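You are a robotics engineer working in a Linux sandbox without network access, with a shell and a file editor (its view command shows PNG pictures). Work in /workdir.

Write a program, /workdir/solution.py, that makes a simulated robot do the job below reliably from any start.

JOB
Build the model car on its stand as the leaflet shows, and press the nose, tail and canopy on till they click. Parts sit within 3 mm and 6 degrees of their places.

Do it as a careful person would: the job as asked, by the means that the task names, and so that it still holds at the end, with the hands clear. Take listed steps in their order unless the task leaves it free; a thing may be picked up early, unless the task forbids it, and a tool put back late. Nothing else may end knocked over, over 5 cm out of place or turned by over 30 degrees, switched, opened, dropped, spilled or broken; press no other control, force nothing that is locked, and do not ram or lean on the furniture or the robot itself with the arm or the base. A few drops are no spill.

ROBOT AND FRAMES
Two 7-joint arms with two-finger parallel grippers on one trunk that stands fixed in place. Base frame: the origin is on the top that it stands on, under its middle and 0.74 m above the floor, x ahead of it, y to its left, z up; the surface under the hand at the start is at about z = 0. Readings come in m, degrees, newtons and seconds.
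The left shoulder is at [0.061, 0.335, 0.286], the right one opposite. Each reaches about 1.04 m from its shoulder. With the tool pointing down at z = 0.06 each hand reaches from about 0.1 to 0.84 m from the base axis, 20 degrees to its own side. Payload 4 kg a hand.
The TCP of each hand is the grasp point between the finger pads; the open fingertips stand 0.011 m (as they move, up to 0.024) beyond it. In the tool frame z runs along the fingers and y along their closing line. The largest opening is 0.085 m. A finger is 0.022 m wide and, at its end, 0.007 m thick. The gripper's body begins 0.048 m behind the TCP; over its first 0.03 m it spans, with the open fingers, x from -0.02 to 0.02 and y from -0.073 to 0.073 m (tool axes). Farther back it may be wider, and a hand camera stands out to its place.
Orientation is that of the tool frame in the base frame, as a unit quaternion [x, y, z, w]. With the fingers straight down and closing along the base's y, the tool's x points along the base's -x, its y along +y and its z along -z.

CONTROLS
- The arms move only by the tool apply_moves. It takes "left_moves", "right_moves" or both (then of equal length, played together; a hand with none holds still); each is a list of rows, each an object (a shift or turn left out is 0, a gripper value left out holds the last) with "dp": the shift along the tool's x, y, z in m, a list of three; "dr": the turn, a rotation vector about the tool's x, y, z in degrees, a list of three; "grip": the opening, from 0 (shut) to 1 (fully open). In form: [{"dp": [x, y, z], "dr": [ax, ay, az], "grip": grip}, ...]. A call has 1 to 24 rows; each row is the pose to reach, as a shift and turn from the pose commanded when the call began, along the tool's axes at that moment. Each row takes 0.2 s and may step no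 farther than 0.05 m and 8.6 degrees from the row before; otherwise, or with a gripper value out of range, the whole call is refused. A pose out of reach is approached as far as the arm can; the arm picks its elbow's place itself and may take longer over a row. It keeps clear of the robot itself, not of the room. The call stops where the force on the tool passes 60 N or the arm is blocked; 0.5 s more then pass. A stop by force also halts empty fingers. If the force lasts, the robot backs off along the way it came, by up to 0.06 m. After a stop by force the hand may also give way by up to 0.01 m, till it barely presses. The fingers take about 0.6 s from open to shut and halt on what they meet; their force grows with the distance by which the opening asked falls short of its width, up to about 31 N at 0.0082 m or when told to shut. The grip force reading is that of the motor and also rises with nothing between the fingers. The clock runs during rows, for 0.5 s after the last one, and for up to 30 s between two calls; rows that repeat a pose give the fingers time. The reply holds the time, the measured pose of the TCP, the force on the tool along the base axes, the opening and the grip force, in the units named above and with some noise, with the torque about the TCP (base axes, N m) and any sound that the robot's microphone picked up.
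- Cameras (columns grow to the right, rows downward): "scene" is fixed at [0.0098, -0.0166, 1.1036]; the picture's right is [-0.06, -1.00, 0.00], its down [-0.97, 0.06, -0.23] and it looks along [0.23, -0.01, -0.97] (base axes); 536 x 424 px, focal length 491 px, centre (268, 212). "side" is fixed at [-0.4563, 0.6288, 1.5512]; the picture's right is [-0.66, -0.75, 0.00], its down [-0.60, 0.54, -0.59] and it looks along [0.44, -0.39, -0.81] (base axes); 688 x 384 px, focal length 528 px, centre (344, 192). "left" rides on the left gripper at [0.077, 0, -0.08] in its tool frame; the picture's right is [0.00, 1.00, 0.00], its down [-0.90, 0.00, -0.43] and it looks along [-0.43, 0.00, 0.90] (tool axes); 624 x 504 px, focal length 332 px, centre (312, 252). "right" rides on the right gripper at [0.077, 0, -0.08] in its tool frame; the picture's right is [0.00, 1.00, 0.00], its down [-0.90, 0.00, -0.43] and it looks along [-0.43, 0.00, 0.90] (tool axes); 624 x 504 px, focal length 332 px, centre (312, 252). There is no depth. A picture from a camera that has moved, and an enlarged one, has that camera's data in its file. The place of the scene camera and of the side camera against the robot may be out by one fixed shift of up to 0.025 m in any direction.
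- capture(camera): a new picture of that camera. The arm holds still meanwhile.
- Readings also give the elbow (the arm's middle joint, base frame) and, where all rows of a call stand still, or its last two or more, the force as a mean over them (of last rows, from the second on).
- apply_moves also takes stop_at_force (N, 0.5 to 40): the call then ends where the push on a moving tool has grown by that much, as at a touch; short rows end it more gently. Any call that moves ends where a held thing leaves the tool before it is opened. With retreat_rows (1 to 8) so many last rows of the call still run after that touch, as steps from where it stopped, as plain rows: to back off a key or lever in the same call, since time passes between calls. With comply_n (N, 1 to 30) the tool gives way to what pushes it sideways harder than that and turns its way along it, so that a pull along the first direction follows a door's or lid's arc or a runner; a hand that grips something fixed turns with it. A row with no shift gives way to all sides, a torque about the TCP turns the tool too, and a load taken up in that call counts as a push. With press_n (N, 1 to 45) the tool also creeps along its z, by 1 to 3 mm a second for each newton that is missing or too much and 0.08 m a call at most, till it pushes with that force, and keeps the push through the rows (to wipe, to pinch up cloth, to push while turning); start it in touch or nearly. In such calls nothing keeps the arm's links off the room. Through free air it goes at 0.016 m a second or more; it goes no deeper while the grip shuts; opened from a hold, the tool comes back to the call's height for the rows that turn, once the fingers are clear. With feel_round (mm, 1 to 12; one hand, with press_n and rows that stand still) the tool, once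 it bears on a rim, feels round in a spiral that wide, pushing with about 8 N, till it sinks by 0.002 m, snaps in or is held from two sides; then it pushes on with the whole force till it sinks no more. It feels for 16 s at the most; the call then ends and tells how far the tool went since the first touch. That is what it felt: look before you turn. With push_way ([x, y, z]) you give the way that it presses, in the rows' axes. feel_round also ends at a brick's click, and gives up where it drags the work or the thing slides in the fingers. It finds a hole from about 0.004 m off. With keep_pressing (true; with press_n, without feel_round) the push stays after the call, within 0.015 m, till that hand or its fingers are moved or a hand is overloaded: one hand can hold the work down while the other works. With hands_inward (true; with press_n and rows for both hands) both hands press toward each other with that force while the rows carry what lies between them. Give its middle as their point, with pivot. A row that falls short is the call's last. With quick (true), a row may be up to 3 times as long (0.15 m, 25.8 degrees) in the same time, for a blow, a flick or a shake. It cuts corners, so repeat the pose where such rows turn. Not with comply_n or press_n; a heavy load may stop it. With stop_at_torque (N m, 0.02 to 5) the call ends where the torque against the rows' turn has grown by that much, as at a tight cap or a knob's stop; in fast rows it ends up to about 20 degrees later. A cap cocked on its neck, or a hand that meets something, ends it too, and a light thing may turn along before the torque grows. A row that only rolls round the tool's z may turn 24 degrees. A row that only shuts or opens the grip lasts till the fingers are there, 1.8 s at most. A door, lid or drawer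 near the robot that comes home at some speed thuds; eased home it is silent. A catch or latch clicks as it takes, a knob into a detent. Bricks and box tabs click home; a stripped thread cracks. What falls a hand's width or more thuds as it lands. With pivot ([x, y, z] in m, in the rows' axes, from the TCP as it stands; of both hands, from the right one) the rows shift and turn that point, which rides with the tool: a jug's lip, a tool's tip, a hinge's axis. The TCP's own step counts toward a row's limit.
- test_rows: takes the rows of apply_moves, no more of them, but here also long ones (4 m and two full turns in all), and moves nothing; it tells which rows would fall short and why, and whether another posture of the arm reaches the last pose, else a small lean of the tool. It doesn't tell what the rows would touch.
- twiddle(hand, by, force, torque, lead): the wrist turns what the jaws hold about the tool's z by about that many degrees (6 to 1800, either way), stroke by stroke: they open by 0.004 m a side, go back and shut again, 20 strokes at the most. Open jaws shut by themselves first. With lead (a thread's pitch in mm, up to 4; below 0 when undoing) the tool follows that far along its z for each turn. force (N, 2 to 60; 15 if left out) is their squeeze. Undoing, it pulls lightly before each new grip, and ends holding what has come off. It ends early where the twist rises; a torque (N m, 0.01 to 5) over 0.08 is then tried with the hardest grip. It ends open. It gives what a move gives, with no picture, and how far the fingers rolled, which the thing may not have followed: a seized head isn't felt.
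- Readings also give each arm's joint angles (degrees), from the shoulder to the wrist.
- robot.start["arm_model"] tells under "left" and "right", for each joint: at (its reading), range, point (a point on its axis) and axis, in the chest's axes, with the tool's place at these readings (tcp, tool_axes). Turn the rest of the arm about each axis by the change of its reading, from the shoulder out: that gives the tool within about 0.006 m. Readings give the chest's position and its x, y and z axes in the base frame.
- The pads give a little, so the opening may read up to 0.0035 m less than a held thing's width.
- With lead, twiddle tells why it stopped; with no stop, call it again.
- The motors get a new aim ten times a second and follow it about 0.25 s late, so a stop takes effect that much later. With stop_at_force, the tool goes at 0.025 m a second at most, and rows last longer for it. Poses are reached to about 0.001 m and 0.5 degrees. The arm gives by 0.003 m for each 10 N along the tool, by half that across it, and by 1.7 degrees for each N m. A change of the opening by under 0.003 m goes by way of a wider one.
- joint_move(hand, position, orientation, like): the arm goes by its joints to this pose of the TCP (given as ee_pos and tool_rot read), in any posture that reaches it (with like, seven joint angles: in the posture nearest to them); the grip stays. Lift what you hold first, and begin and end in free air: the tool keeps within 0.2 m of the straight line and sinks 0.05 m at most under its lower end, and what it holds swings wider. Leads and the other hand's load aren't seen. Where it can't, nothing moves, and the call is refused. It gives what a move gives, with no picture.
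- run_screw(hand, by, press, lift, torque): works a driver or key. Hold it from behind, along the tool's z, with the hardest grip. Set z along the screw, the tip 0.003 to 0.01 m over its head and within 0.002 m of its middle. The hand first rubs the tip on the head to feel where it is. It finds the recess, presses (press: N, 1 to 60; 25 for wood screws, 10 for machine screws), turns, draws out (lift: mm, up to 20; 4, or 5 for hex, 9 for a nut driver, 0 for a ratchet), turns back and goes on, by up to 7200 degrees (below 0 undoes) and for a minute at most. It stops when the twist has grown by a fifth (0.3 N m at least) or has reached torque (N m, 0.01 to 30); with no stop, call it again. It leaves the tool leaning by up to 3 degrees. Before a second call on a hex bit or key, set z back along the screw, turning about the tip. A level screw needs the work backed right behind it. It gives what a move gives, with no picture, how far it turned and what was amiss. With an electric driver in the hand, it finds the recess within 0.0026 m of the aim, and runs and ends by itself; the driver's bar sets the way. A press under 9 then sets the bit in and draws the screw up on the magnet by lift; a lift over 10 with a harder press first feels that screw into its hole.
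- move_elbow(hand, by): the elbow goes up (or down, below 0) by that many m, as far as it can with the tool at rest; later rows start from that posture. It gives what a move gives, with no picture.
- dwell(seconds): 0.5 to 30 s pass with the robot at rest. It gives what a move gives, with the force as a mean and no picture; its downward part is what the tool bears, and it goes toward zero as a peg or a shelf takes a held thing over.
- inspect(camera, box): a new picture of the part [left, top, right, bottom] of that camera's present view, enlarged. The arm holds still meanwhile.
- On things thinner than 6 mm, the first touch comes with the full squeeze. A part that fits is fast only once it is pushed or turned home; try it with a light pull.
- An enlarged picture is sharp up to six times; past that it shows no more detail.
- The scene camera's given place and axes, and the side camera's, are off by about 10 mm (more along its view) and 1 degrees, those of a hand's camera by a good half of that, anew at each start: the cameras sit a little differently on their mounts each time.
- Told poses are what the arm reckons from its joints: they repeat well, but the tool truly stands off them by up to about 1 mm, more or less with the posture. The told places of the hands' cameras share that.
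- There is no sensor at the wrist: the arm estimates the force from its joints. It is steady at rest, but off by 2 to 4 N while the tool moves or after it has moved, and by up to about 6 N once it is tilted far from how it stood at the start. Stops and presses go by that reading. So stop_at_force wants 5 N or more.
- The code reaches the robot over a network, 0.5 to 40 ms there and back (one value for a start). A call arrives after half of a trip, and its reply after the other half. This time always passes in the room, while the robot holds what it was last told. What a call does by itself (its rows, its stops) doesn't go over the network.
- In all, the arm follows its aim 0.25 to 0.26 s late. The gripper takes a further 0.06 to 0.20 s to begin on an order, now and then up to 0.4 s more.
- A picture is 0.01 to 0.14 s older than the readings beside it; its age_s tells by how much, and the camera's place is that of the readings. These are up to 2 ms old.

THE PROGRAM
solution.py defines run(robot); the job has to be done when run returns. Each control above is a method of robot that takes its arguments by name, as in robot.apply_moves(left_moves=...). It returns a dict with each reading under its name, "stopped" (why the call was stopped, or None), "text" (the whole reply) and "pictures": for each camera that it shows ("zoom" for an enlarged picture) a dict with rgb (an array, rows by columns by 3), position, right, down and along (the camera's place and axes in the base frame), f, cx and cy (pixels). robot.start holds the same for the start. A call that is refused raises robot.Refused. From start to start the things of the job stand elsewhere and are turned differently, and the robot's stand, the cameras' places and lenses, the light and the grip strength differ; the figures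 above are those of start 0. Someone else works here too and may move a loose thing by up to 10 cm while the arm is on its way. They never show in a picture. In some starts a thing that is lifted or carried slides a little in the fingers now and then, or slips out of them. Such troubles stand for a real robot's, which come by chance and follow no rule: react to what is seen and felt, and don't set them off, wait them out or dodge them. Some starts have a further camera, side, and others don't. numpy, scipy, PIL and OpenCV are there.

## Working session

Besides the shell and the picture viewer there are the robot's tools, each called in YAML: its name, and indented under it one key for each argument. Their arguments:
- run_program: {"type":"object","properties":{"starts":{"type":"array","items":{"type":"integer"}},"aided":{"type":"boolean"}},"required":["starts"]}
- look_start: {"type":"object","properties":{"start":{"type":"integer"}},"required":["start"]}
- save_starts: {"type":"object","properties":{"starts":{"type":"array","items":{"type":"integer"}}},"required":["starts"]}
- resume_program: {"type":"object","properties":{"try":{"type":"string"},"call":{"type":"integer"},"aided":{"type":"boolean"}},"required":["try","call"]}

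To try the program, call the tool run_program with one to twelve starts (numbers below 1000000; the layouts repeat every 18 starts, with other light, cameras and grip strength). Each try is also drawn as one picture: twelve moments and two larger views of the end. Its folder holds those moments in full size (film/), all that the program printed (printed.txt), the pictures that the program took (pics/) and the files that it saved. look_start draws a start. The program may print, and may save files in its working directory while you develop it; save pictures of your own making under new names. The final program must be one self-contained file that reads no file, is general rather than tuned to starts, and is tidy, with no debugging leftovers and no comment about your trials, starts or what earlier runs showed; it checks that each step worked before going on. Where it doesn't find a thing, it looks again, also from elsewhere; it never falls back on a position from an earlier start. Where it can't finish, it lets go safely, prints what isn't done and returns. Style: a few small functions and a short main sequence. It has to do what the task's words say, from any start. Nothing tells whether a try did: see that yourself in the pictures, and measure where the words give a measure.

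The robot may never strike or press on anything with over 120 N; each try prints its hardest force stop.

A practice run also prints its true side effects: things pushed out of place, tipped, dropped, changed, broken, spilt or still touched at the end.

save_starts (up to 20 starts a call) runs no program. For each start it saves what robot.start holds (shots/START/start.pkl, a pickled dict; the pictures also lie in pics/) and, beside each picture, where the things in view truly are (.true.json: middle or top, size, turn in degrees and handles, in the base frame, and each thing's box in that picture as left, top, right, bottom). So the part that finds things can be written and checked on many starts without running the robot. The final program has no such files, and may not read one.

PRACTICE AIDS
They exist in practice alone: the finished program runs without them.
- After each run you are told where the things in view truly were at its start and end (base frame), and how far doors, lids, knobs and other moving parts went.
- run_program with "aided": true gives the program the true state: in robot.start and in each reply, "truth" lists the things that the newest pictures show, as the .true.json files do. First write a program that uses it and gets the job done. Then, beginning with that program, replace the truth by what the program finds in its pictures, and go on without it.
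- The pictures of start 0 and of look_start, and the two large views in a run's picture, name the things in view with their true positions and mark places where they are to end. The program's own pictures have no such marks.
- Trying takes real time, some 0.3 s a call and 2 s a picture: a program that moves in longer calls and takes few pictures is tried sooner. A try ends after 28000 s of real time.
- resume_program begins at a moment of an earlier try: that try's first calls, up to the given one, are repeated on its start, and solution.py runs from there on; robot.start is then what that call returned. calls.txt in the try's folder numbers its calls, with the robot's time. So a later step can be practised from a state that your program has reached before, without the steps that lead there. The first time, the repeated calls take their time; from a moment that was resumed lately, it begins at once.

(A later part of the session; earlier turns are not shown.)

run_program:
  starts: [1,4]
  aided: true

```text
start 1: the program ran to its end; ended at 615 s after 366 calls; force stops 0; side effects: none; picture: runs/008_start1/film.png
truly, at the start (base frame, m): wheel set middle [0.425, 0.311, 0.029], turned -90.0 degrees; model seat middle [0.414, 0.232, 0.027], turned -123.0 degrees; side panel middle [0.362, -0.195, 0.03], turned 0.0 degrees; wheel set middle [0.288, 0.47, 0.018], turned 62.0 degrees; model seat middle [0.377, 0.387, 0.015], turned 167.0 degrees; side panel middle [0.436, -0.025, 0.03], turned 163.0 degrees; battery block middle [0.451, 0.373, 0.012], turned 57.0 degrees; cabin floor middle [0.431, 0.122, 0.02], turned -170.0 degrees; dashboard middle [0.327, 0.202, 0.022], turned 14.0 degrees; rear wing middle [0.41, -0.348, 0.021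], turned -170.0 degrees; car nose middle [0.176, -0.135, 0.026], turned 19.0 degrees; car tail middle [0.182, -0.281, 0.029], turned 178.0 degrees; canopy middle [0.214, -0.419, 0.025], turned 84.0 degrees; chassis stand middle [0.305, -0.045, 0.04], turned -90.0 degrees; coupe board middle [0.345, -0.045, 0.008], turned -90.0 degrees; car leaflet middle [0.634, -0.008, 0.133], turned -90.0 degrees
truly, at the end (base frame, m): wheel set middle [0.302, -0.116, 0.046], turned -89.0 degrees; model seat middle [0.29, -0.031, 0.073], turned -88.0 degrees; side panel middle [0.263, -0.045, 0.058], turned -89.0 degrees; wheel set middle [0.3, 0.028, 0.046], turned 91.0 degrees; model seat middle [0.313, -0.03, 0.073], turned -89.0 degrees; side panel middle [0.339, -0.043, 0.058], turned 91.0 degrees; battery block middle [0.301, -0.044, 0.045], turned -89.0 degrees; cabin floor middle [0.301, -0.044, 0.058], turned -89.0 degrees; dashboard middle [0.302, -0.073, 0.068], turned -89.0 degrees; rear wing middle [0.308, 0.049, 0.084], turned -90.0 degrees; car nose middle [0.303, -0.123, 0.058], turned -89.0 degrees; car tail middle [0.299, 0.035, 0.061], turned -88.0 degrees; canopy middle [0.213, -0.419, 0.025], turned 84.0 degrees; green t-shirt middle [0.627, 0.329, 0.046], its own corners (two of the hem, then the upper outer ends) [[0.725, 0.286, 0.002], [0.693, 0.305, 0.002], [0.724, 0.369, 0.031], [0.723, 0.355, 0.004]], the middle of its top edge [0.568, 0.35, 0.079], 13% lying open; orange t-shirt middle [0.615, -0.402, 0.044], its own corners (two of the hem, then the upper outer ends) [[0.521, -0.41, 0.003], [0.625, -0.383, 0.002], [0.534, -0.531, 0.012], [0.546, -0.343, 0.001]], the middle of its top edge [0.725, -0.434, 0.004], 12% lying open

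start 4: the program ran to its end; ended at 240 s after 139 calls; force stops 0; side effects: none; picture: runs/008_start4/film.png
truly, at the start (base frame, m): wheel set middle [0.419, 0.253, 0.018], turned -38.0 degrees; model seat middle [0.4, 0.006, 0.027], turned 109.0 degrees; side panel middle [0.322, -0.01, 0.03], turned -19.0 degrees; wheel set middle [0.205, -0.098, 0.03], turned -177.0 degrees; model seat middle [0.32, 0.119, 0.027], turned 146.0 degrees; side panel middle [0.162, -0.406, 0.024], turned 45.0 degrees; battery block middle [0.116, -0.098, 0.005], turned -49.0 degrees; cabin floor middle [0.26, 0.214, 0.018], turned 109.0 degrees; dashboard middle [0.341, 0.2, 0.022], turned 171.0 degrees; rear wing middle [0.444, -0.252, 0.021], turned 103.0 degrees; car nose middle [0.443, -0.578, 0.03], turned -174.0 degrees; car tail middle [0.389, -0.454, 0.033], turned -90.0 degrees; canopy middle [0.28, -0.403, 0.027], turned -120.0 degrees; orange t-shirt middle [0.615, -0.552, 0.044], its own corners (two of the hem, then the upper outer ends) [[0.521, -0.56, 0.003], [0.625, -0.533, 0.002], [0.534, -0.681, 0.012], [0.546, -0.493, 0.001]], the middle of its top edge [0.725, -0.584, 0.004], 12% lying open; car leaflet middle [0.629, -0.202, 0.133], turned -91.0 degrees; chassis stand middle [0.305, -0.195, 0.04], turned -90.0 degrees
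truly, at the end (base frame, m): wheel set middle [0.305, -0.123, 0.046], turned -90.0 degrees; model seat middle [0.4, 0.006, 0.027], turned 109.0 degrees; side panel middle [0.322, -0.01, 0.03], turned -19.0 degrees; wheel set middle [0.307, -0.267, 0.046], turned 90.0 degrees; model seat middle [0.32, 0.119, 0.027], turned 146.0 degrees; side panel middle [0.162, -0.406, 0.024], turned 45.0 degrees; battery block middle [0.305, -0.195, 0.045], turned -90.0 degrees; cabin floor middle [0.263, 0.191, 0.02], turned 90.0 degrees; dashboard middle [0.341, 0.2, 0.022], turned 171.0 degrees; rear wing middle [0.444, -0.252, 0.021], turned 103.0 degrees; car nose middle [0.443, -0.578, 0.03], turned -174.0 degrees; car tail middle [0.389, -0.454, 0.033], turned -90.0 degrees; canopy middle [0.28, -0.403, 0.027], turned -120.0 degrees; green t-shirt middle [0.627, 0.179, 0.046], its own corners (two of the hem, then the upper outer ends) [[0.725, 0.136, 0.002], [0.693, 0.155, 0.002], [0.724, 0.219, 0.031], [0.723, 0.205, 0.004]], the middle of its top edge [0.568, 0.2, 0.079], 13% lying open; chassis stand middle [0.305, -0.195, 0.04], turned -90.0 degrees; coupe board middle [0.345, -0.195, 0.008], turned -90.0 degrees
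```

```bash
cd /workdir; grep -v -E "chassis|found" runs/008_start1/log.txt | cut -c1-210
```

```text
    8 [001] car 0.658
   22  calibrated right [ 2.144 -0.189 -6.62 ] [ 0.021  0.24  -0.398] [ 0.003 -0.003  0.427] 0.095
   25 [007] survey
   75 [016] survey
   86 [019] car 0.694
   99  calibrated left [-0.406  0.881 -7.396] [-0.107 -0.486 -0.681] [0.002 0.005 0.365] 0.118
  102 [025] survey
  107 [028] survey
  128  PLAN wheel set left -4.895 0.0 0.012 0.006 40 105.2
  134 [033] before pick 0.829 [0.21  0.299 0.   ] [-0.    -0.     0.024]
  135    miss [ 0.12  -0.267  0.004] [-0.115 -0.115 -0.191] [ 0.  -0.6 -1. ]
  135    miss [0.02  0.134 0.103] [-0.115 -0.115  0.382] [-0.3 -1.   0. ]
  136    miss [0.023 0.434 0.007] [ 0.458  0.114 -0.191] [-0.2 -0.8  0. ]
  137    at grasp None [ 0.122  0.332 -0.397]
  138    gripped 0.012 26.8 [ 0.2 -0.7  0.7]
  142 [034] held 0.839 [ 0.198  0.329 -0.035] [0.    0.027 0.038]
  144 [035] held 0.825 [-0.111  0.147 -0.476] [0.    0.063 0.036]
  144 [036] car 0.86 [-0.     0.139  0.198] [-0.     0.    -0.008]
  144    miss [-0.132  0.672  0.209] [-0.115  0.025  0.091] [-0.9 -0.6 -0.6]
  145    miss [ 0.165 -0.43   0.013] [-0.115  0.025  0.091] [-1.5 -0.5 -0.6]
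  145    miss [ 0.165 -0.529  0.114] [-0.115  0.025  0.091] [-1.9 -0.4 -0.5]
  147    lowered None 0.006 [0.134 0.171 6.112] [ 0.5 -1.2 -0.7] 2, -0.0, 0.2857]
chest axes: [[1.0, 0.0, 0.0], [0.0, 1.0, 0.0], [0.0, 0.0, 1.0]]
  148    let go 0.016 2, -0.0, 0.2857]
chest axes: [[1.0, 0.0, 0.0], [0.0, 1.0, 0.0], [0.0, 0.0, 1.0]]
  151 [037] car 0.802 [ 0.043 -0.121 -0.273] [-0.    -0.     0.015]
  151 [038] mounted wheel set 0.816 [ 0.24  -0.181  0.021] [-0.215  0.     0.021]
  160  PLAN wheel set left -8.148 1.5 0.012 0.007 18 151.8
  166 [039] before pick 0.912 [0.177 0.469 0.   ] [0.    0.    0.018]
  167    miss [0.04  0.287 0.078] [-0.184  0.073 -0.184] [ 0.1 -1.7 -0.7]
  168    miss [0.063 0.288 0.176] [-0.013  0.046  0.27 ] [ 1.  -1.1 -1.4]
  168    miss [-0.043 -0.248 -0.002] [-0.047  0.156 -0.202] [ 0.9  0.2 -1.1]
  169    at grasp None [ 0.432 -0.555 -0.035]
  170    gripped 0.012 26.5 [ 0.6 -0.4 -0.6]
  175 [040] held 0.938 [-0.067  1.064 -0.262] [-0.071 -0.062 -0.27 ]
  177 [041] held 0.838 [-0.09   0.298  0.14 ] [-0.015  0.12  -0.059]
  178 [042] car 0.754 [-0.168 -0.186 -0.106] [-0.     0.     0.028]
  178    miss [-0.186 -0.166  0.124] [ 0.093 -0.206  0.34 ] [-0.7 -1.1  1.2]
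  179    miss [-0.166 -0.164 -0.191] [-0.08  -0.205 -0.1  ] [-0.9 -1.7  1.4]
  179    miss [ 0.845  0.229 -0.669] [-0.193  0.264 -0.085] [-0.1 -1.5  1. ]
  180    lowered None 0.007 [0.411 0.135 8.474] [ 0.3 -1.8 -0.9] 2, -0.0, 0.2857]
chest axes: [[1.0, 0.0, 0.0], [0.0, 1.0, 0.0], [0.0, 0.0, 1.0]]
  181    let go 0.016 2, -0.0, 0.2857]
chest axes: [[1.0, 0.0, 0.0], [0.0, 1.0, 0.0], [0.0, 0.0, 1.0]]
  184 [043] car 0.7 [-0.326 -0.651 -0.071] [-0.     0.     0.035]
  185 [044] mounted wheel set 0.921 [0.244 0.452 0.069] [-0.075 -0.    -0.054]
  195  PLAN battery block left -3.635 0.0 0.036 0.002 16 190.4
  205 [045] before pick 0.75 [ 0.219  0.873 -0.142] [0.356 0.795 0.003]
  207    miss [-0.224  0.431  0.366] [-0.107 -0.215 -0.049] [ 0.3 -0.7  1.8]
  207    miss [0.636 0.239 0.345] [-0.021  0.368 -0.064] [-0.7 -1.9  1.4]
  208    miss [-0.93  -0.195 -0.594] [-0.261 -0.17  -0.028] [ 1.2 -1.9  1. ]
  209    at grasp None [0.44  0.395 0.396]
  210    gripped 0.036 26.5 [-0.5 -0.3  1.5]
  215 [046] held 0.889 [1.69  0.362 0.022] [ 0.544  0.084 -0.556]
  217 [047] held 0.935 [ 0.045 -0.418 -0.342] [0.058 0.11  0.048]
  218 [048] car 0.661 [ 0.067 -0.716  0.162] [-0.    -0.    -0.007]
  218    miss [0.956 0.267 0.463] [-0.204 -0.047  0.204] [-0.3 -1.5  0.7]
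  218    miss [ 0.155  0.288 -0.734] [ 0.201  0.037 -0.282] [ 0.2 -0.6  0.2]
  219    miss [-0.244 -0.538  0.954] [-0.123  0.034  0.205] [ 1.  -1.7  0. ]
  220    lowered None 0.002 [-0.525 -0.346  1.361] [ 1.1 -0.9  0.1] 2, -0.0, 0.2857]
chest axes: [[1.0, 0.0, 0.0], [0.0, 1.0, 0.0], [0.0, 0.0, 1.0]]
  220    let go 0.04 2, -0.0, 0.2857]
chest axes: [[1.0, 0.0, 0.0], [0.0, 1.0, 0.0], [0.0, 0.0, 1.0]]
  222 [049] car 0.738 [-0.154 -0.583 -0.288] [ 0.     0.    -0.022]
  223 [050] mounted battery block 0.86 [ 0.178 -0.112  1.249] [ 0.285 -0.671 -0.238]
  223  PLAN cabin floor left -3.455 0.0 0.054 0.0 8 232.9
  226 [051] before pick 0.894 [-0.113 -0.222 -0.   ] [ 0.     0.    -0.052]
  227    miss [-0.464 -0.136  0.167] [-0.104 -0.067  0.249] [-0.1  0.2  0.8]
  228    miss [-0.35  -0.213  0.167] [-0.104 -0.067 -0.322] [ 0.2 -0.9  0.3]
  228    miss [-0.072 -0.06  -0.633] [0.332 0.202 0.249] [-0.1 -1.1 -1.6]
  229    at grasp None [-0.029  0.348  0.067]
  230    gripped 0.054 26.4 [-0.2 -1.   1.3]
  234 [052] held 0.928 [ 0.366 -0.178  0.207] [-0.201 -0.144  0.657]
  236 [053] held 0.837 [-0.072  0.085 -0.3  ] [ 0.132  0.011 -0.028]
  237 [054] car 0.736 [ 0.006 -0.761  0.049] [-0.    -0.    -0.003]
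  237    miss [ 0.484 -0.427  0.15 ] [-0.001  0.048 -0.225] [ 0.7 -0.8  0. ]
  237    miss [ 0.488 -0.423  0.15 ] [-0.002  0.049  0.262] [ 1.2 -0.8  0.2]
  238    miss [ 0.282  0.375 -0.053] [-0.002  0.049  0.262] [ 1.3 -0.9 -0.5]
  240    lowered None 0.0 [-0.228 -0.215  0.546] [ 0.2 -1.3  1.2] 2, -0.0, 0.2857]
chest axes: [[1.0, 0.0, 0.0], [0.0, 1.0, 0.0], [0.0, 0.0, 1.0]]
  240    let go 0.059 2, -0.0, 0.2857]
chest axes: [[1.0, 0.0, 0.0], [0.0, 1.0, 0.0], [0.0, 0.0, 1.0]]
  243 [055] car 0.688 [ 0.052 -0.751 -0.376] [ 0.     0.    -0.007]
  243 [056] mounted cabin floor 0.931 [ 0.234 -0.231  0.489] [-0.114 -0.077 -0.183]
  248  PLAN seat left -3.094 0.0 0.007 0.0 53 263.8
  252 [057] before pick 0.947 [ 0.225  0.424 -0.   ] [-0.     0.    -0.238]
  253    miss [-0.124 -0.681  0.142] [ 0.138  0.134 -0.08 ] [ 0.2 -2.  -0.8]
  254    miss [ 0.352  0.292 -0.463] [-0.033  0.137  0.011] [-0.3 -1.8 -0.9]
  254    miss [ 0.235 -0.151  0.547] [-0.033  0.137  0.011] [-0.8 -2.  -0.8]
  255    at grasp None [-0.41  -0.173 -0.544]
  256    gripped 0.007 26.1 [-0.5 -0.7  0.2]
  259 [058] held 0.953 [-1.199  1.479 -0.031] [-0.07  -0.153 -0.538]
  261 [059] held 0.923 [-0.106 -0.117  0.431] [-0.146  0.178  0.011]
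  262 [060] car 0.689 [ 0.029 -0.658 -0.189] [ 0.     0.    -0.107]
  262    miss [ 0.806  0.78  -0.24 ] [-0.018 -0.304 -0.073] [-0.4 -1.5  0.8]
  262    miss [-0.097  0.633 -0.414] [-0.131  0.015  0.098] [ 0.2 -2.3  1.4]
  263    miss [ 0.093 -0.811  0.339] [0.341 0.219 0.252] [ 0.2 -2.3  0.3]
  264    lowered None 0.0 [0.503 0.256 0.397] [ 0.  -2.7  1.6] 2, -0.0, 0.2857]
chest axes: [[1.0, 0.0, 0.0], [0.0, 1.0, 0.0], [0.0, 0.0, 1.0]]
  265    let go 0.011 2, -0.0, 0.2857]
chest axes: [[1.0, 0.0, 0.0], [0.0, 1.0, 0.0], [0.0, 0.0, 1.0]]
  268 [061] car 0.703 [ 0.053 -0.496 -0.329] [0.    0.    0.022]
  268 [062] mounted seat 0.95 [-0.025  0.855  1.029] [-0.098 -0.031 -0.113]
  271  PLAN seat left -3.423 0.0 0.007 0.0 12 299.4
  275 [063] before pick 0.953 [-0.041  0.395  0.   ] [-0.     0.    -0.364]
  276    miss [ 0.826  0.109 -0.21 ] [-0.289 -0.031  0.312] [ 0.7 -2.2  1.3]
  277    miss [-0.144 -0.051  0.691] [ 0.185  0.054 -0.297] [-0.6 -1.9 -0.5]
  277    miss [-0.447 -0.577 -0.78 ] [ 0.185  0.054 -0.297] [ 0.2 -2.1 -0.5]
  278    at grasp None [-0.072  0.923 -0.358]
  279    gripped 0.007 26.7 [ 0.3 -2.4  0.5]
  282 [064] held 0.937 [-0.37   0.215 -0.625] [ 0.373  0.072 -0.525]
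  284 [065] held 0.904 [-0.013 -0.165  0.089] [ 0.083 -0.099 -0.075]
  285 [066] car 0.53 [ 0.366 -0.401 -0.297] [ 0.001 -0.     0.04 ]
  285    miss [0.094 0.755 0.021] [-0.157 -0.063 -0.16 ] [-1.  -1.6  0.3]
  285    miss [ 0.588  0.033 -0.346] [-0.157 -0.063 -0.16 ] [-0.8 -1.4  0.5]
  286    miss [-0.507 -0.592  0.489] [0.203 0.266 0.597] [-0.1 -2.2  0.3]
  287    lowered None 0.0 [-0.587  0.217  0.361] [-0.4 -2.2  3.3] 2, -0.0, 0.2857]
chest axes: [[1.0, 0.0, 0.0], [0.0, 1.0, 0.0], [0.0, 0.0, 1.0]]
  288    let go 0.011 2, -0.0, 0.2857]
chest axes: [[1.0, 0.0, 0.0], [0.0, 1.0, 0.0], [0.0, 0.0, 1.0]]
  290 [067] car 0.712 [ 0.41  -0.38  -0.376] [ 0.    -0.    -0.014]
  290 [068] mounted seat 0.964 [ 0.093 -0.399  0.674] [-0.092 -0.001 -0.156]
  292 [069] survey
  295 [070] survey
  298 [071] survey
  301 [072] survey
  306  PLAN dashboard right -3.143 0.0 0.048 0.0 14 353.3
  310 [074] before pick 0.866 [ 0.393 -0.453 -0.   ] [-0.     0.     0.011]
  311    miss [ 0.248 -0.019  0.331] [ 0.1    0.185 -0.164] [ 0.5 -0.4  0.9]
  312    miss [0.104 0.152 0.732] [-0.014  0.171 -0.164] [ 0.2 -0.2  1.1]
  312    miss [-0.451 -0.504 -0.471] [-0.059 -0.412  0.305] [ 1.  -0.9  0.4]
  313    at grasp None [ 0.404  0.637 -0.271]
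  314    gripped 0.048 26.2 [ 1.9 -1.2  0.6]
  319 [075] held 0.709 [ 1.324 -0.509 -1.23 ] [ 1.069 -0.6    0.772]
  321 [076] held 0.801 [-0.816 -0.412  0.987] [0.266 0.539 0.211]
  321 [077] car 0.742 [-0.154 -0.392 -0.099] [ 0.    -0.     0.024]
  321    miss [ 1.272  0.138 -0.45 ] [-0.462 -0.235 -0.498] [1.5 1.1 0. ]
  322    miss [ 0.074 -0.06  -0.66 ] [ 0.104 -0.156  0.152] [ 2.1  1.  -0.1]
  323    miss [0.369 0.028 0.144] [ 0.104 -0.156  0.152] [0.6 1.3 0.4]
  325    lowered None 0.0 [ 0.725 -0.13   1.241] [ 1.5 -0.6  1.7] 2, -0.0, 0.2857]
chest axes: [[1.0, 0.0, 0.0], [0.0, 1.0, 0.0], [0.0, 0.0, 1.0]]
  325    let go 0.052 2, -0.0, 0.2857]
chest axes: [[1.0, 0.0, 0.0], [0.0, 1.0, 0.0], [0.0, 0.0, 1.0]]
  327 [078] car 0.634 [-0.226 -0.618 -0.614] [-0.   -0.   -0.05]
  328 [079] mounted dashboard 0.812 [0.065 0.473 0.748] [0.164 0.123 0.942]
  334  PLAN side panel left -4.066 0.0 0.016 0.005 48 349.8
  341 [080] before pick 0.873 [-1.076 -1.221  0.   ] [-0.    -0.     0.034]
  342    miss [ 0.259  0.382 -0.24 ] [-0.147 -0.153  0.007] [ 0.1 -0.9 -0.7]
  342    miss [-0.842  0.193  0.463] [-0.08   0.301  0.007] [ 0.  -1.6 -0.3]
  343    miss [ 0.479 -0.625 -0.436] [-0.164 -0.266  0.007] [-1.  -0.9 -1.2]
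  344    at grasp None [-0.135  0.089 -0.64 ]
  344    gripped 0.016 27.1 [-0.4 -0.2 -0.4]
  348 [081] held 0.95 [ 1.311  0.245 -0.402] [-0.251  0.172 -0.319]
  350 [082] held 0.905 [-0.012 -0.128  0.006] [0.277 0.051 0.141]
  351 [083] car 0.739 [-0.055 -0.405 -0.079] [-0.    -0.     0.004]
  351    miss [ 0.964 -0.247 -0.339] [-0.092 -0.19  -0.079] [ 0.1  0.  -0.2]
  351    miss [-0.834  0.663 -0.425] [-0.172  0.215 -0.078] [-0.5 -0.4 -0.2]
  352    miss [-0.133 -0.242  0.366] [-0.011 -0.109 -0.079] [-0.9 -0.8 -0.8]
  353    lowered None 0.005 [0.158 0.167 4.966] [-0.9 -0.2 -0.6] 2, -0.0, 0.2857]
chest axes: [[1.0, 0.0, 0.0], [0.0, 1.0, 0.0], [0.0, 0.0, 1.0]]
  354    let go 0.02 2, -0.0, 0.2857]
chest axes: [[1.0, 0.0, 0.0], [0.0, 1.0, 0.0], [0.0, 0.0, 1.0]]
  356 [084] car 0.547 [-0.497 -0.619 -0.668] [ 0.    -0.     0.289]
  357 [085] mounted side panel 0.968 [0.256 0.918 1.516] [ 0.398 -0.261 -0.42 ]
  360  PLAN side panel left -4.779 0.0 0.016 0.005 24 430.1
  364 [086] before pick 0.935 [-1.663 -0.924 -0.015] [-1.158 -0.009 -0.171]
  365    miss [-0.246 -0.52  -0.538] [-0.114  0.172  0.16 ] [-0.3 -0.3 -0.8]
  366    miss [ 0.053 -0.42   0.06 ] [-0.001 -0.401 -0.299] [ 0.7  0.  -0.8]
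  366    miss [-0.441  0.482  0.16 ] [-0.114  0.172  0.16 ] [ 0.3 -1.1 -0.4]
  367    at grasp None [ 0.845  0.378 -0.345]
  368    gripped 0.016 26.8 [ 0.9 -0.8  0.4]
  373 [087] held 0.947 [ 1.216 -0.114 -0.809] [ 0.768 -0.135 -0.199]
  375 [088] held 0.975 [-0.06   0.118 -0.054] [-0.226  0.133 -0.06 ]
  375 [089] car 0.746 [-0.191 -0.5    0.011] [-0.   -0.    0.28]
  375    miss [ 0.557  0.719 -0.835] [ 0.328 -0.094  0.059] [ 0.6 -1.5 -0.9]
  376    miss [-0.041 -0.601  0.046] [-0.242  0.153 -0.505] [ 1.3 -0.9 -1.9]
  376    miss [-0.338  0.2   -0.146] [-0.239 -0.337  0.059] [ 0.6 -0.2 -1.6]
  378    lowered None 0.005 [ 0.399 -0.237  5.752] [-0.8 -0.4 -1.2] 2, -0.0, 0.2857]
chest axes: [[1.0, 0.0, 0.0], [0.0, 1.0, 0.0], [0.0, 0.0, 1.0]]
  378    let go 0.02 2, -0.0, 0.2857]
chest axes: [[1.0, 0.0, 0.0], [0.0, 1.0, 0.0], [0.0, 0.0, 1.0]]
  381 [090] car 0.496 [ 0.48  -0.685 -0.628] [-0.    -0.    -0.216]
  381 [091] mounted side panel 1.0 [-0.366  0.714  0.75 ] [ 0.342 -0.142  0.56 ]
  388  PLAN nose left -8.711 0.0 0.058 0.014 4 464.2
  392 [092] before pick 0.724 [-1.037 -1.007  1.111] [-0.684 -2.114 -0.014]
  393    miss [ 0.013 -0.447 -0.83 ] [0.204 0.1   0.105] [ 0.2 -0.6 -0.5]
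  394    miss [-0.153 -0.196  0.354] [-0.162 -0.187  0.248] [0.7 0.2 0.6]
  394    miss [-0.438 -0.122 -0.096] [-0.098  0.355 -0.522] [-0.3  0.6  0.6]
  395    at grasp None [-0.194  0.155 -0.628]
  396    gripped 0.058 26.7 [-0.5  0.7 -0.7]
  401 [093] held 0.886 [ 0.462 -1.2   -0.225] [-1.08   0.115 -0.356]
  403 [094] held 0.855 [-0.028 -0.007 -0.403] [-0.18   0.092 -0.092]
  403 [095] car 0 [ 0.37  -0.665  0.418] [ 0.    -0.    -0.158]
  403    miss [-0.394 -0.23  -1.197] [0.391 0.095 0.204] [-0.9 -1.8  0. ]
  404    miss [0.511 0.293 0.191] [-0.067 -0.017  0.206] [-1.1 -0.7 -1.3]
  404    miss [-0.49   0.09  -0.204] [-0.068 -0.023 -0.252] [-0.2 -1.2 -1. ]
  405    lowered None 0.014 [ 0.309 -0.39  16.099] [-1.  -1.3  2.6] 2, -0.0, 0.2857]
chest axes: [[1.0, 0.0, 0.0], [0.0, 1.0, 0.0], [0.0, 0.0, 1.0]]
  406    let go 0.062 2, -0.0, 0.2857]
chest axes: [[1.0, 0.0, 0.0], [0.0, 1.0, 0.0], [0.0, 0.0, 1.0]]
  408 [096] car 0.319 [ 0.838 -0.445 -0.899] [-0.     0.    -0.026]
  409 [097] mounted nose 0.868 [ 0.697 -0.593  2.309] [-0.406 -0.371 -0.557]
  413    press 8 None [ 0.162 -1.079  0.957] time_s: 509.5
left_ee_pos: [0.3039, -0.1301, 0.0965]
left_tool_rot: [1.0, -0.001, 0.002, 0.002]
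left_force: [-1.8, -0.1, 8.3]
left_mean force: [-0.93, -0.55, 3.59]
left_ft_torque: [0.23, -0.01, -0.2]
left_width: 0.0
left_finger_force: 20.6
left_joint angles: [68.5, 41.0, 10.7, 88.4, -8.9, 51.2, -54.7]
left_elbow: [0.167, 0.074, 0.603]
right_ee_pos: [0.3497, -0.5462, 0.2502]
right_tool_rot: [1.0, -0.002, 0.0, 0.0]
right_force: [-1.3, 0.1, 0.1]
right_mean force: [-1.4, 0.17, 0.22]
right_ft_torque: [-0.06, -0.1, 0.03]
right_width: 0.0853
right_finger_force: 0.0
right_joint angles: [-81.0, 19.5, -57.5, 104.0, 17.9, 66.4, 17.4]
right_elbow: [0.0732, -0.465, 0.6838]
left joints allow a turn about the tool's z of: [280.0, -160.0]
chest position: [0.0002, -0.0, 0.2857]
chest axes: [[1.0, 0.0, 0.0001], [0.0, 1.0, 0.0], [-0.0001, 0.0, 1.0]]
heard: snap
  415    press 15 None [ 0.162 -1.079  0.857] time_s: 512.0
left_ee_pos: [0.3039, -0.1301, 0.0964]
left_tool_rot: [1.0, -0.001, 0.002, 0.002]
left_force: [-2.8, 2.3, 15.2]
left_mean force: [-2.73, 2.05, 14.6]
left_ft_torque: [0.27, 0.12, -0.2]
left_width: 0.0
left_finger_force: 19.4
left_joint angles: [68.5, 41.0, 10.7, 88.4, -8.9, 51.2, -54.7]
left_elbow: [0.167, 0.074, 0.603]
right_ee_pos: [0.3497, -0.5462, 0.2503]
right_tool_rot: [1.0, -0.002, 0.0, 0.0]
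right_force: [-0.6, 0.9, -0.2]
right_mean force: [-0.93, 0.62, -0.09]
right_ft_torque: [-0.16, -0.05, 0.11]
right_width: 0.0853
right_finger_force: 0.0
right_joint angles: [-81.0, 19.5, -57.5, 104.0, 17.9, 66.4, 17.4]
right_elbow: [0.0732, -0.465, 0.6838]
left joints allow a turn about the tool's z of: [280.0, -160.0]
chest position: [0.0002, -0.0, 0.2857]
chest axes: [[1.0, 0.0, 0.0002], [0.0, 1.0, -0.0001], [-0.0002, 0.0001, 1.0]]
  417    press 25 None [ 0.262 -1.179  0.757] time_s: 514.5
left_ee_pos: [0.304, -0.1302, 0.0963]
left_tool_rot: [1.0, -0.001, 0.002, 0.001]
left_force: [-4.2, 5.5, 24.1]
left_mean force: [-4.12, 5.29, 24.17]
left_ft_torque: [0.35, 0.15, -0.11]
left_width: 0.0
left_finger_force: 19.5
left_joint angles: [68.5, 41.0, 10.7, 88.4, -8.8, 51.2, -54.8]
left_elbow: [0.167, 0.074, 0.6021]
right_ee_pos: [0.3497, -0.5461, 0.2504]
right_tool_rot: [1.0, -0.002, 0.0, 0.0]
right_force: [-0.1, 1.1, -0.3]
right_mean force: [-0.25, 1.13, -0.26]
right_ft_torque: [-0.14, 0.0, 0.05]
right_width: 0.0853
right_finger_force: 0.0
right_joint angles: [-81.0, 19.5, -57.5, 104.0, 17.9, 66.4, 17.4]
right_elbow: [0.0732, -0.465, 0.6838]
left joints allow a turn about the tool's z of: [280.0, -160.0]
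chest position: [0.0001, -0.0, 0.2857]
chest axes: [[1.0, 0.0, 0.0003], [0.0, 1.0, -0.0001], [-0.0003, 0.0001, 1.0]]
  419    press 40 None [ 0.362 -1.279  0.657] time_s: 517.0
left_ee_pos: [0.3041, -0.1303, 0.0962]
left_tool_rot: [1.0, -0.001, 0.003, 0.002]
left_force: [-6.1, 9.1, 40.4]
left_mean force: [-5.93, 9.18, 38.8]
left_ft_torque: [0.62, 0.19, -0.11]
left_width: 0.0
left_finger_force: 20.3
left_joint angles: [68.5, 41.0, 10.7, 88.5, -8.8, 51.0, -54.8]
left_elbow: [0.1672, 0.0741, 0.6029]
right_ee_pos: [0.3496, -0.5461, 0.2504]
right_tool_rot: [1.0, -0.002, 0.0, 0.0]
right_force: [-0.2, 1.3, -0.7]
right_mean force: [-0.23, 1.18, -0.41]
right_ft_torque: [-0.18, -0.01, 0.15]
right_width: 0.0853
right_finger_force: 0.0
right_joint angles: [-81.0, 19.5, -57.5, 104.0, 17.9, 66.4, 17.4]
right_elbow: [0.0732, -0.465, 0.6838]
left joints allow a turn about the tool's z of: [280.0, -160.0]
chest position: [0.0001, -0.0, 0.2857]
chest axes: [[1.0, 0.0, 0.0004], [0.0, 1.0, -0.0002], [-0.0004, 0.0002, 1.0]]
  422 [098] car 0.819 [ 0.217 -0.469 -0.074] [-0.     0.     0.066]
  423 [099] mounted nose 0.886 [0.383 0.517 0.553] [ 0.355 -0.295 -0.595]
  427  PLAN tail left -12.954 3.0 0.058 0.009 4 521.1
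  432 [100] before pick 0.763 [-1.922 -0.804  0.956] [ 0.223 -0.133 -0.12 ]
  434    miss [ 10.964  -8.329 -18.404] [0.104 0.542 0.153] [ 0.1 -0.8  0.3]
  434    miss [-0.036  0.921  0.149] [ 0.424 -0.34   0.047] [-0.2 -2.   1.1]
  435    miss [ 0.391 -0.768 -0.274] [-0.279  0.267 -0.078] [-0.3 -0.8  3. ]
  437    at grasp None [0.249 0.187 0.101]
  438    gripped 0.059 27.2 [ 0.6 -1.1  3.2]
  443 [101] held 0.499 [ 5.951 -0.103  4.67 ] [-1.833  3.858 -1.113]
  446 [102] held 0.461 [3.23  2.143 0.521] [-3.129  1.877 -0.885]
  446 [103] car 0 [ 0.433 -0.462 -0.164] [-0.     0.    -0.178]
  446    miss [-1.548 -1.524 -8.137] [ 3.666 -2.383  1.777] [ 6.8  4.5 40.9]
  448    miss [ 1.603 -2.503 -4.546] [ 0.82  -0.144  0.925] [ 8.7  0.1 23. ]
  449    miss [ 2.601 -2.524 -2.799] [-0.497  0.259 -0.557] [ 2.3 -4.  12.6]
  453    lowered stopped in row 3 (left hand): the force on the tool changed by as much as was asked; the commanded pose now lies on the row's line, as far along as the tool got 0.009 [-2.109 -0.212 11.32 ] [-0
  454    let go 0.063 2, -0.0, 0.2857]
chest axes: [[1.0, 0.0, 0.0], [0.0, 1.0, 0.0], [0.0, 0.0, 1.0]]
  456 [104] car 0.235 [ 0.068 -0.394 -1.599] [0.    0.    0.109]
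  457 [105] mounted tail 0.589 [-0.126  0.473  5.759] [2.98  0.329 0.225]
  461    press 8 None [ 1.129 -0.379 14.557] time_s: 561.8
left_ee_pos: [0.3051, 0.0386, 0.1141]
left_tool_rot: [1.0, -0.001, 0.003, -0.002]
left_force: [0.4, 1.7, 8.3]
left_mean force: [0.17, 1.15, 6.66]
left_ft_torque: [0.08, -0.22, 0.09]
left_width: 0.0
left_finger_force: 22.0
left_joint angles: [65.6, 26.0, 21.0, 115.6, -13.5, 40.6, -36.2]
left_elbow: [0.1421, 0.1632, 0.663]
right_ee_pos: [0.3497, -0.5462, 0.2502]
right_tool_rot: [1.0, -0.002, 0.0, 0.0]
right_force: [-0.1, -1.3, 0.0]
right_mean force: [-0.08, -1.3, 0.07]
right_ft_torque: [0.13, 0.15, 0.02]
right_width: 0.0853
right_finger_force: 0.0
right_joint angles: [-81.0, 19.5, -57.5, 104.0, 17.9, 66.3, 17.5]
right_elbow: [0.0732, -0.465, 0.6838]
left joints allow a turn about the tool's z of: [290.0, -190.0]
chest position: [0.0002, -0.0, 0.2857]
chest axes: [[1.0, 0.0, 0.0001], [0.0, 1.0, 0.0], [-0.0001, 0.0, 1.0]]
  463    press 15 None [ 1.529 -0.279 14.157] time_s: 564.3
left_ee_pos: [0.3055, 0.0387, 0.1137]
left_tool_rot: [1.0, 0.0, 0.004, -0.001]
left_force: [-0.7, 3.0, 14.6]
left_mean force: [-0.48, 2.96, 14.26]
left_ft_torque: [-0.01, -0.38, 0.07]
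left_width: 0.0
left_finger_force: 21.6
left_joint angles: [65.7, 26.0, 21.0, 115.8, -13.4, 40.2, -36.4]
left_elbow: [0.1421, 0.1632, 0.663]
right_ee_pos: [0.3497, -0.5462, 0.2503]
right_tool_rot: [1.0, -0.002, 0.0, 0.0]
right_force: [-0.3, -1.8, -0.5]
right_mean force: [-0.11, -1.65, -0.17]
right_ft_torque: [0.22, 0.09, 0.04]
right_width: 0.0853
right_finger_force: 0.1
right_joint angles: [-81.0, 19.5, -57.5, 104.0, 17.9, 66.3, 17.5]
right_elbow: [0.0732, -0.465, 0.6838]
left joints allow a turn about the tool's z of: [290.0, -190.0]
chest position: [0.0002, -0.0, 0.2857]
chest axes: [[1.0, 0.0, 0.0002], [0.0, 1.0, 0.0], [-0.0002, 0.0, 1.0]]
  466    press 25 None [ 1.729 -0.279 13.857] time_s: 566.8
left_ee_pos: [0.3057, 0.0387, 0.1134]
left_tool_rot: [1.0, 0.001, 0.006, 0.0]
left_force: [-2.3, 5.0, 25.2]
left_mean force: [-2.41, 5.15, 24.49]
left_ft_torque: [0.11, -0.4, 0.16]
left_width: 0.0
left_finger_force: 16.9
left_joint angles: [65.7, 26.0, 21.1, 116.0, -13.3, 39.9, -36.5]
left_elbow: [0.1421, 0.1632, 0.663]
right_ee_pos: [0.3497, -0.5462, 0.2503]
right_tool_rot: [1.0, -0.002, 0.0, 0.0]
right_force: [-0.3, -1.9, 0.1]
right_mean force: [-0.16, -1.87, 0.1]
right_ft_torque: [0.17, 0.07, 0.03]
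right_width: 0.0853
right_finger_force: 0.0
right_joint angles: [-81.0, 19.5, -57.5, 104.0, 17.9, 66.3, 17.5]
right_elbow: [0.0732, -0.465, 0.6838]
left joints allow a turn about the tool's z of: [290.0, -190.0]
chest position: [0.0001, -0.0, 0.2857]
chest axes: [[1.0, 0.0, 0.0003], [0.0, 1.0, 0.0], [-0.0003, 0.0, 1.0]]
  468    press 40 None [ 2.129 -0.179 13.457] time_s: 569.3
left_ee_pos: [0.3061, 0.0388, 0.113]
left_tool_rot: [1.0, 0.001, 0.009, 0.0]
left_force: [-3.9, 7.8, 39.1]
left_mean force: [-4.5, 7.67, 38.89]
left_ft_torque: [0.38, -0.55, 0.17]
left_width: 0.0
left_finger_force: 17.0
left_joint angles: [66.0, 25.9, 21.2, 116.2, -13.2, 39.4, -36.8]
left_elbow: [0.141, 0.1628, 0.663]
right_ee_pos: [0.3497, -0.5462, 0.2503]
right_tool_rot: [1.0, -0.002, 0.0, 0.0]
right_force: [0.1, -1.7, 0.2]
right_mean force: [-0.14, -1.72, 0.16]
right_ft_torque: [0.18, 0.12, 0.01]
right_width: 0.0853
right_finger_force: 0.1
right_joint angles: [-81.0, 19.5, -57.5, 104.0, 17.9, 66.3, 17.5]
right_elbow: [0.0732, -0.465, 0.6838]
left joints allow a turn about the tool's z of: [290.0, -190.0]
chest position: [0.0001, -0.0, 0.2857]
chest axes: [[1.0, 0.0, 0.0004], [0.0, 1.0, 0.0], [-0.0004, 0.0, 1.0]]
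  471 [106] car 0 [-0.835 -0.512 -1.347] [0.    0.    0.082]
  472 [107] mounted tail 0.391 [-0.455 -0.457 11.87 ] [-0.733  1.157 -0.264]
  474  SETBACK the canopy cannot be reached
  475  PLAN rear wing right -2.22 0.0 0.024 0.0 68 400.1
  479 [108] before pick 1.021 [-0.281 -0.618  0.   ] [ 0.    -0.     0.012]
  480    miss [ 0.326  0.154 -0.015] [ 0.    -0.    -0.169] [-0.1 -1.9 -0.3]
  481    miss [-0.722 -0.237  0.285] [ 0.    -0.    -0.169] [-0.5 -2.   0.1]
  481    miss [0.368 0.469 0.185] [ 0.    -0.     0.242] [ 0.  -1.1 -1.2]
  482    at grasp None [-0.437 -0.694 -0.515]
  483    gripped 0.024 26.4 [-1.9 -0.6 -0.3]
  486 [109] held 0.984 [-0.36   1.382  0.208] [0.157 0.034 0.503]
  489 [110] held 0.977 [-0.094  0.121 -0.025] [0.11  0.104 0.016]
  490 [111] car 0.326 [-0.073 -0.176 -0.548] [0.    0.    0.204]
  490    miss [-1.545 -0.108  1.271] [-0.153 -0.137 -0.537] [ 1.3 -0.4 -1.3]
  490    miss [-0.045  0.094 -0.029] [-0.152 -0.139  0.036] [ 1.4 -0.1 -0.5]
  490    miss [-0.347  0.093 -0.125] [ 0.189  0.436 -0.077] [-0.6  0.1 -0.6]
  492    lowered stopped in row 5 (right hand): the force on the tool changed by as much as was asked; the commanded pose now lies on the row's line, as far along as the tool got 0.0 [ 0.845 -0.206  5.771] [ 1.
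  493    let go 0.028 2, -0.0, 0.2857]
chest axes: [[1.0, 0.0, 0.0], [0.0, 1.0, 0.0], [0.0, 0.0, 1.0]]
  496 [112] car 0 [-0.319  0.167 -0.102] [ 0.     0.    -0.133]
  496 [113] mounted rear wing 0.546 [-2.474  1.287 -2.289] [6.561 3.535 0.454]
```

```bash
cd /workdir && ls . src dev runs && wc -l src/*.py && cat build.sh
```

```text
.:
__pycache__
build.sh
dev
pics
runs
shots
solution.py
src
start0
v

dev:
base.py
close.pkl
data.py
e1.py
e2.py
e3.py
edge.py
fake.py
fit_ch.py
fit_p.py
h_log.py
h_survey.py
h_try.py
he.pkl
kin.py
meas.py
mont.py
parts.py
s_close.py
s_lab.py
show.py
sol.py
t_close.py
t_find.py
t_plan.py
t_stand.py
tune.py

runs:
002_start0
003_start1
004_start1
004_start2
005_start0
005_start8
006_start0
006_start8
007_start0
007_start1
007_start10
007_start11
007_start12
007_start13
007_start17
007_start2
007_start3
007_start4
007_start5
007_start8
008_start1
008_start4

src:
1_geometry.py
2_models.py
3_vision.py
4_search.py
5_arm.py
6_ready.py
7_job.py
  180 src/1_geometry.py
  180 src/2_models.py
  191 src/3_vision.py
   95 src/4_search.py
  162 src/5_arm.py
   53 src/6_ready.py
  222 src/7_job.py
 1083 total
#!/bin/bash
cd /workdir
python3 - "$@" <<'PY'
import sys,glob
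parts=[open(f).read().strip('\n') for f in sorted(glob.glob('src/*.py'))+sys.argv[1:]]
open('solution.py','w').write('\n\n\n'.join(parts)+'\n')
open('dev/sol.py','w').write('\n\n\n'.join(parts[:len(parts)-len(sys.argv[1:])])+'\n')
PY
python3 -m py_compile solution.py
```

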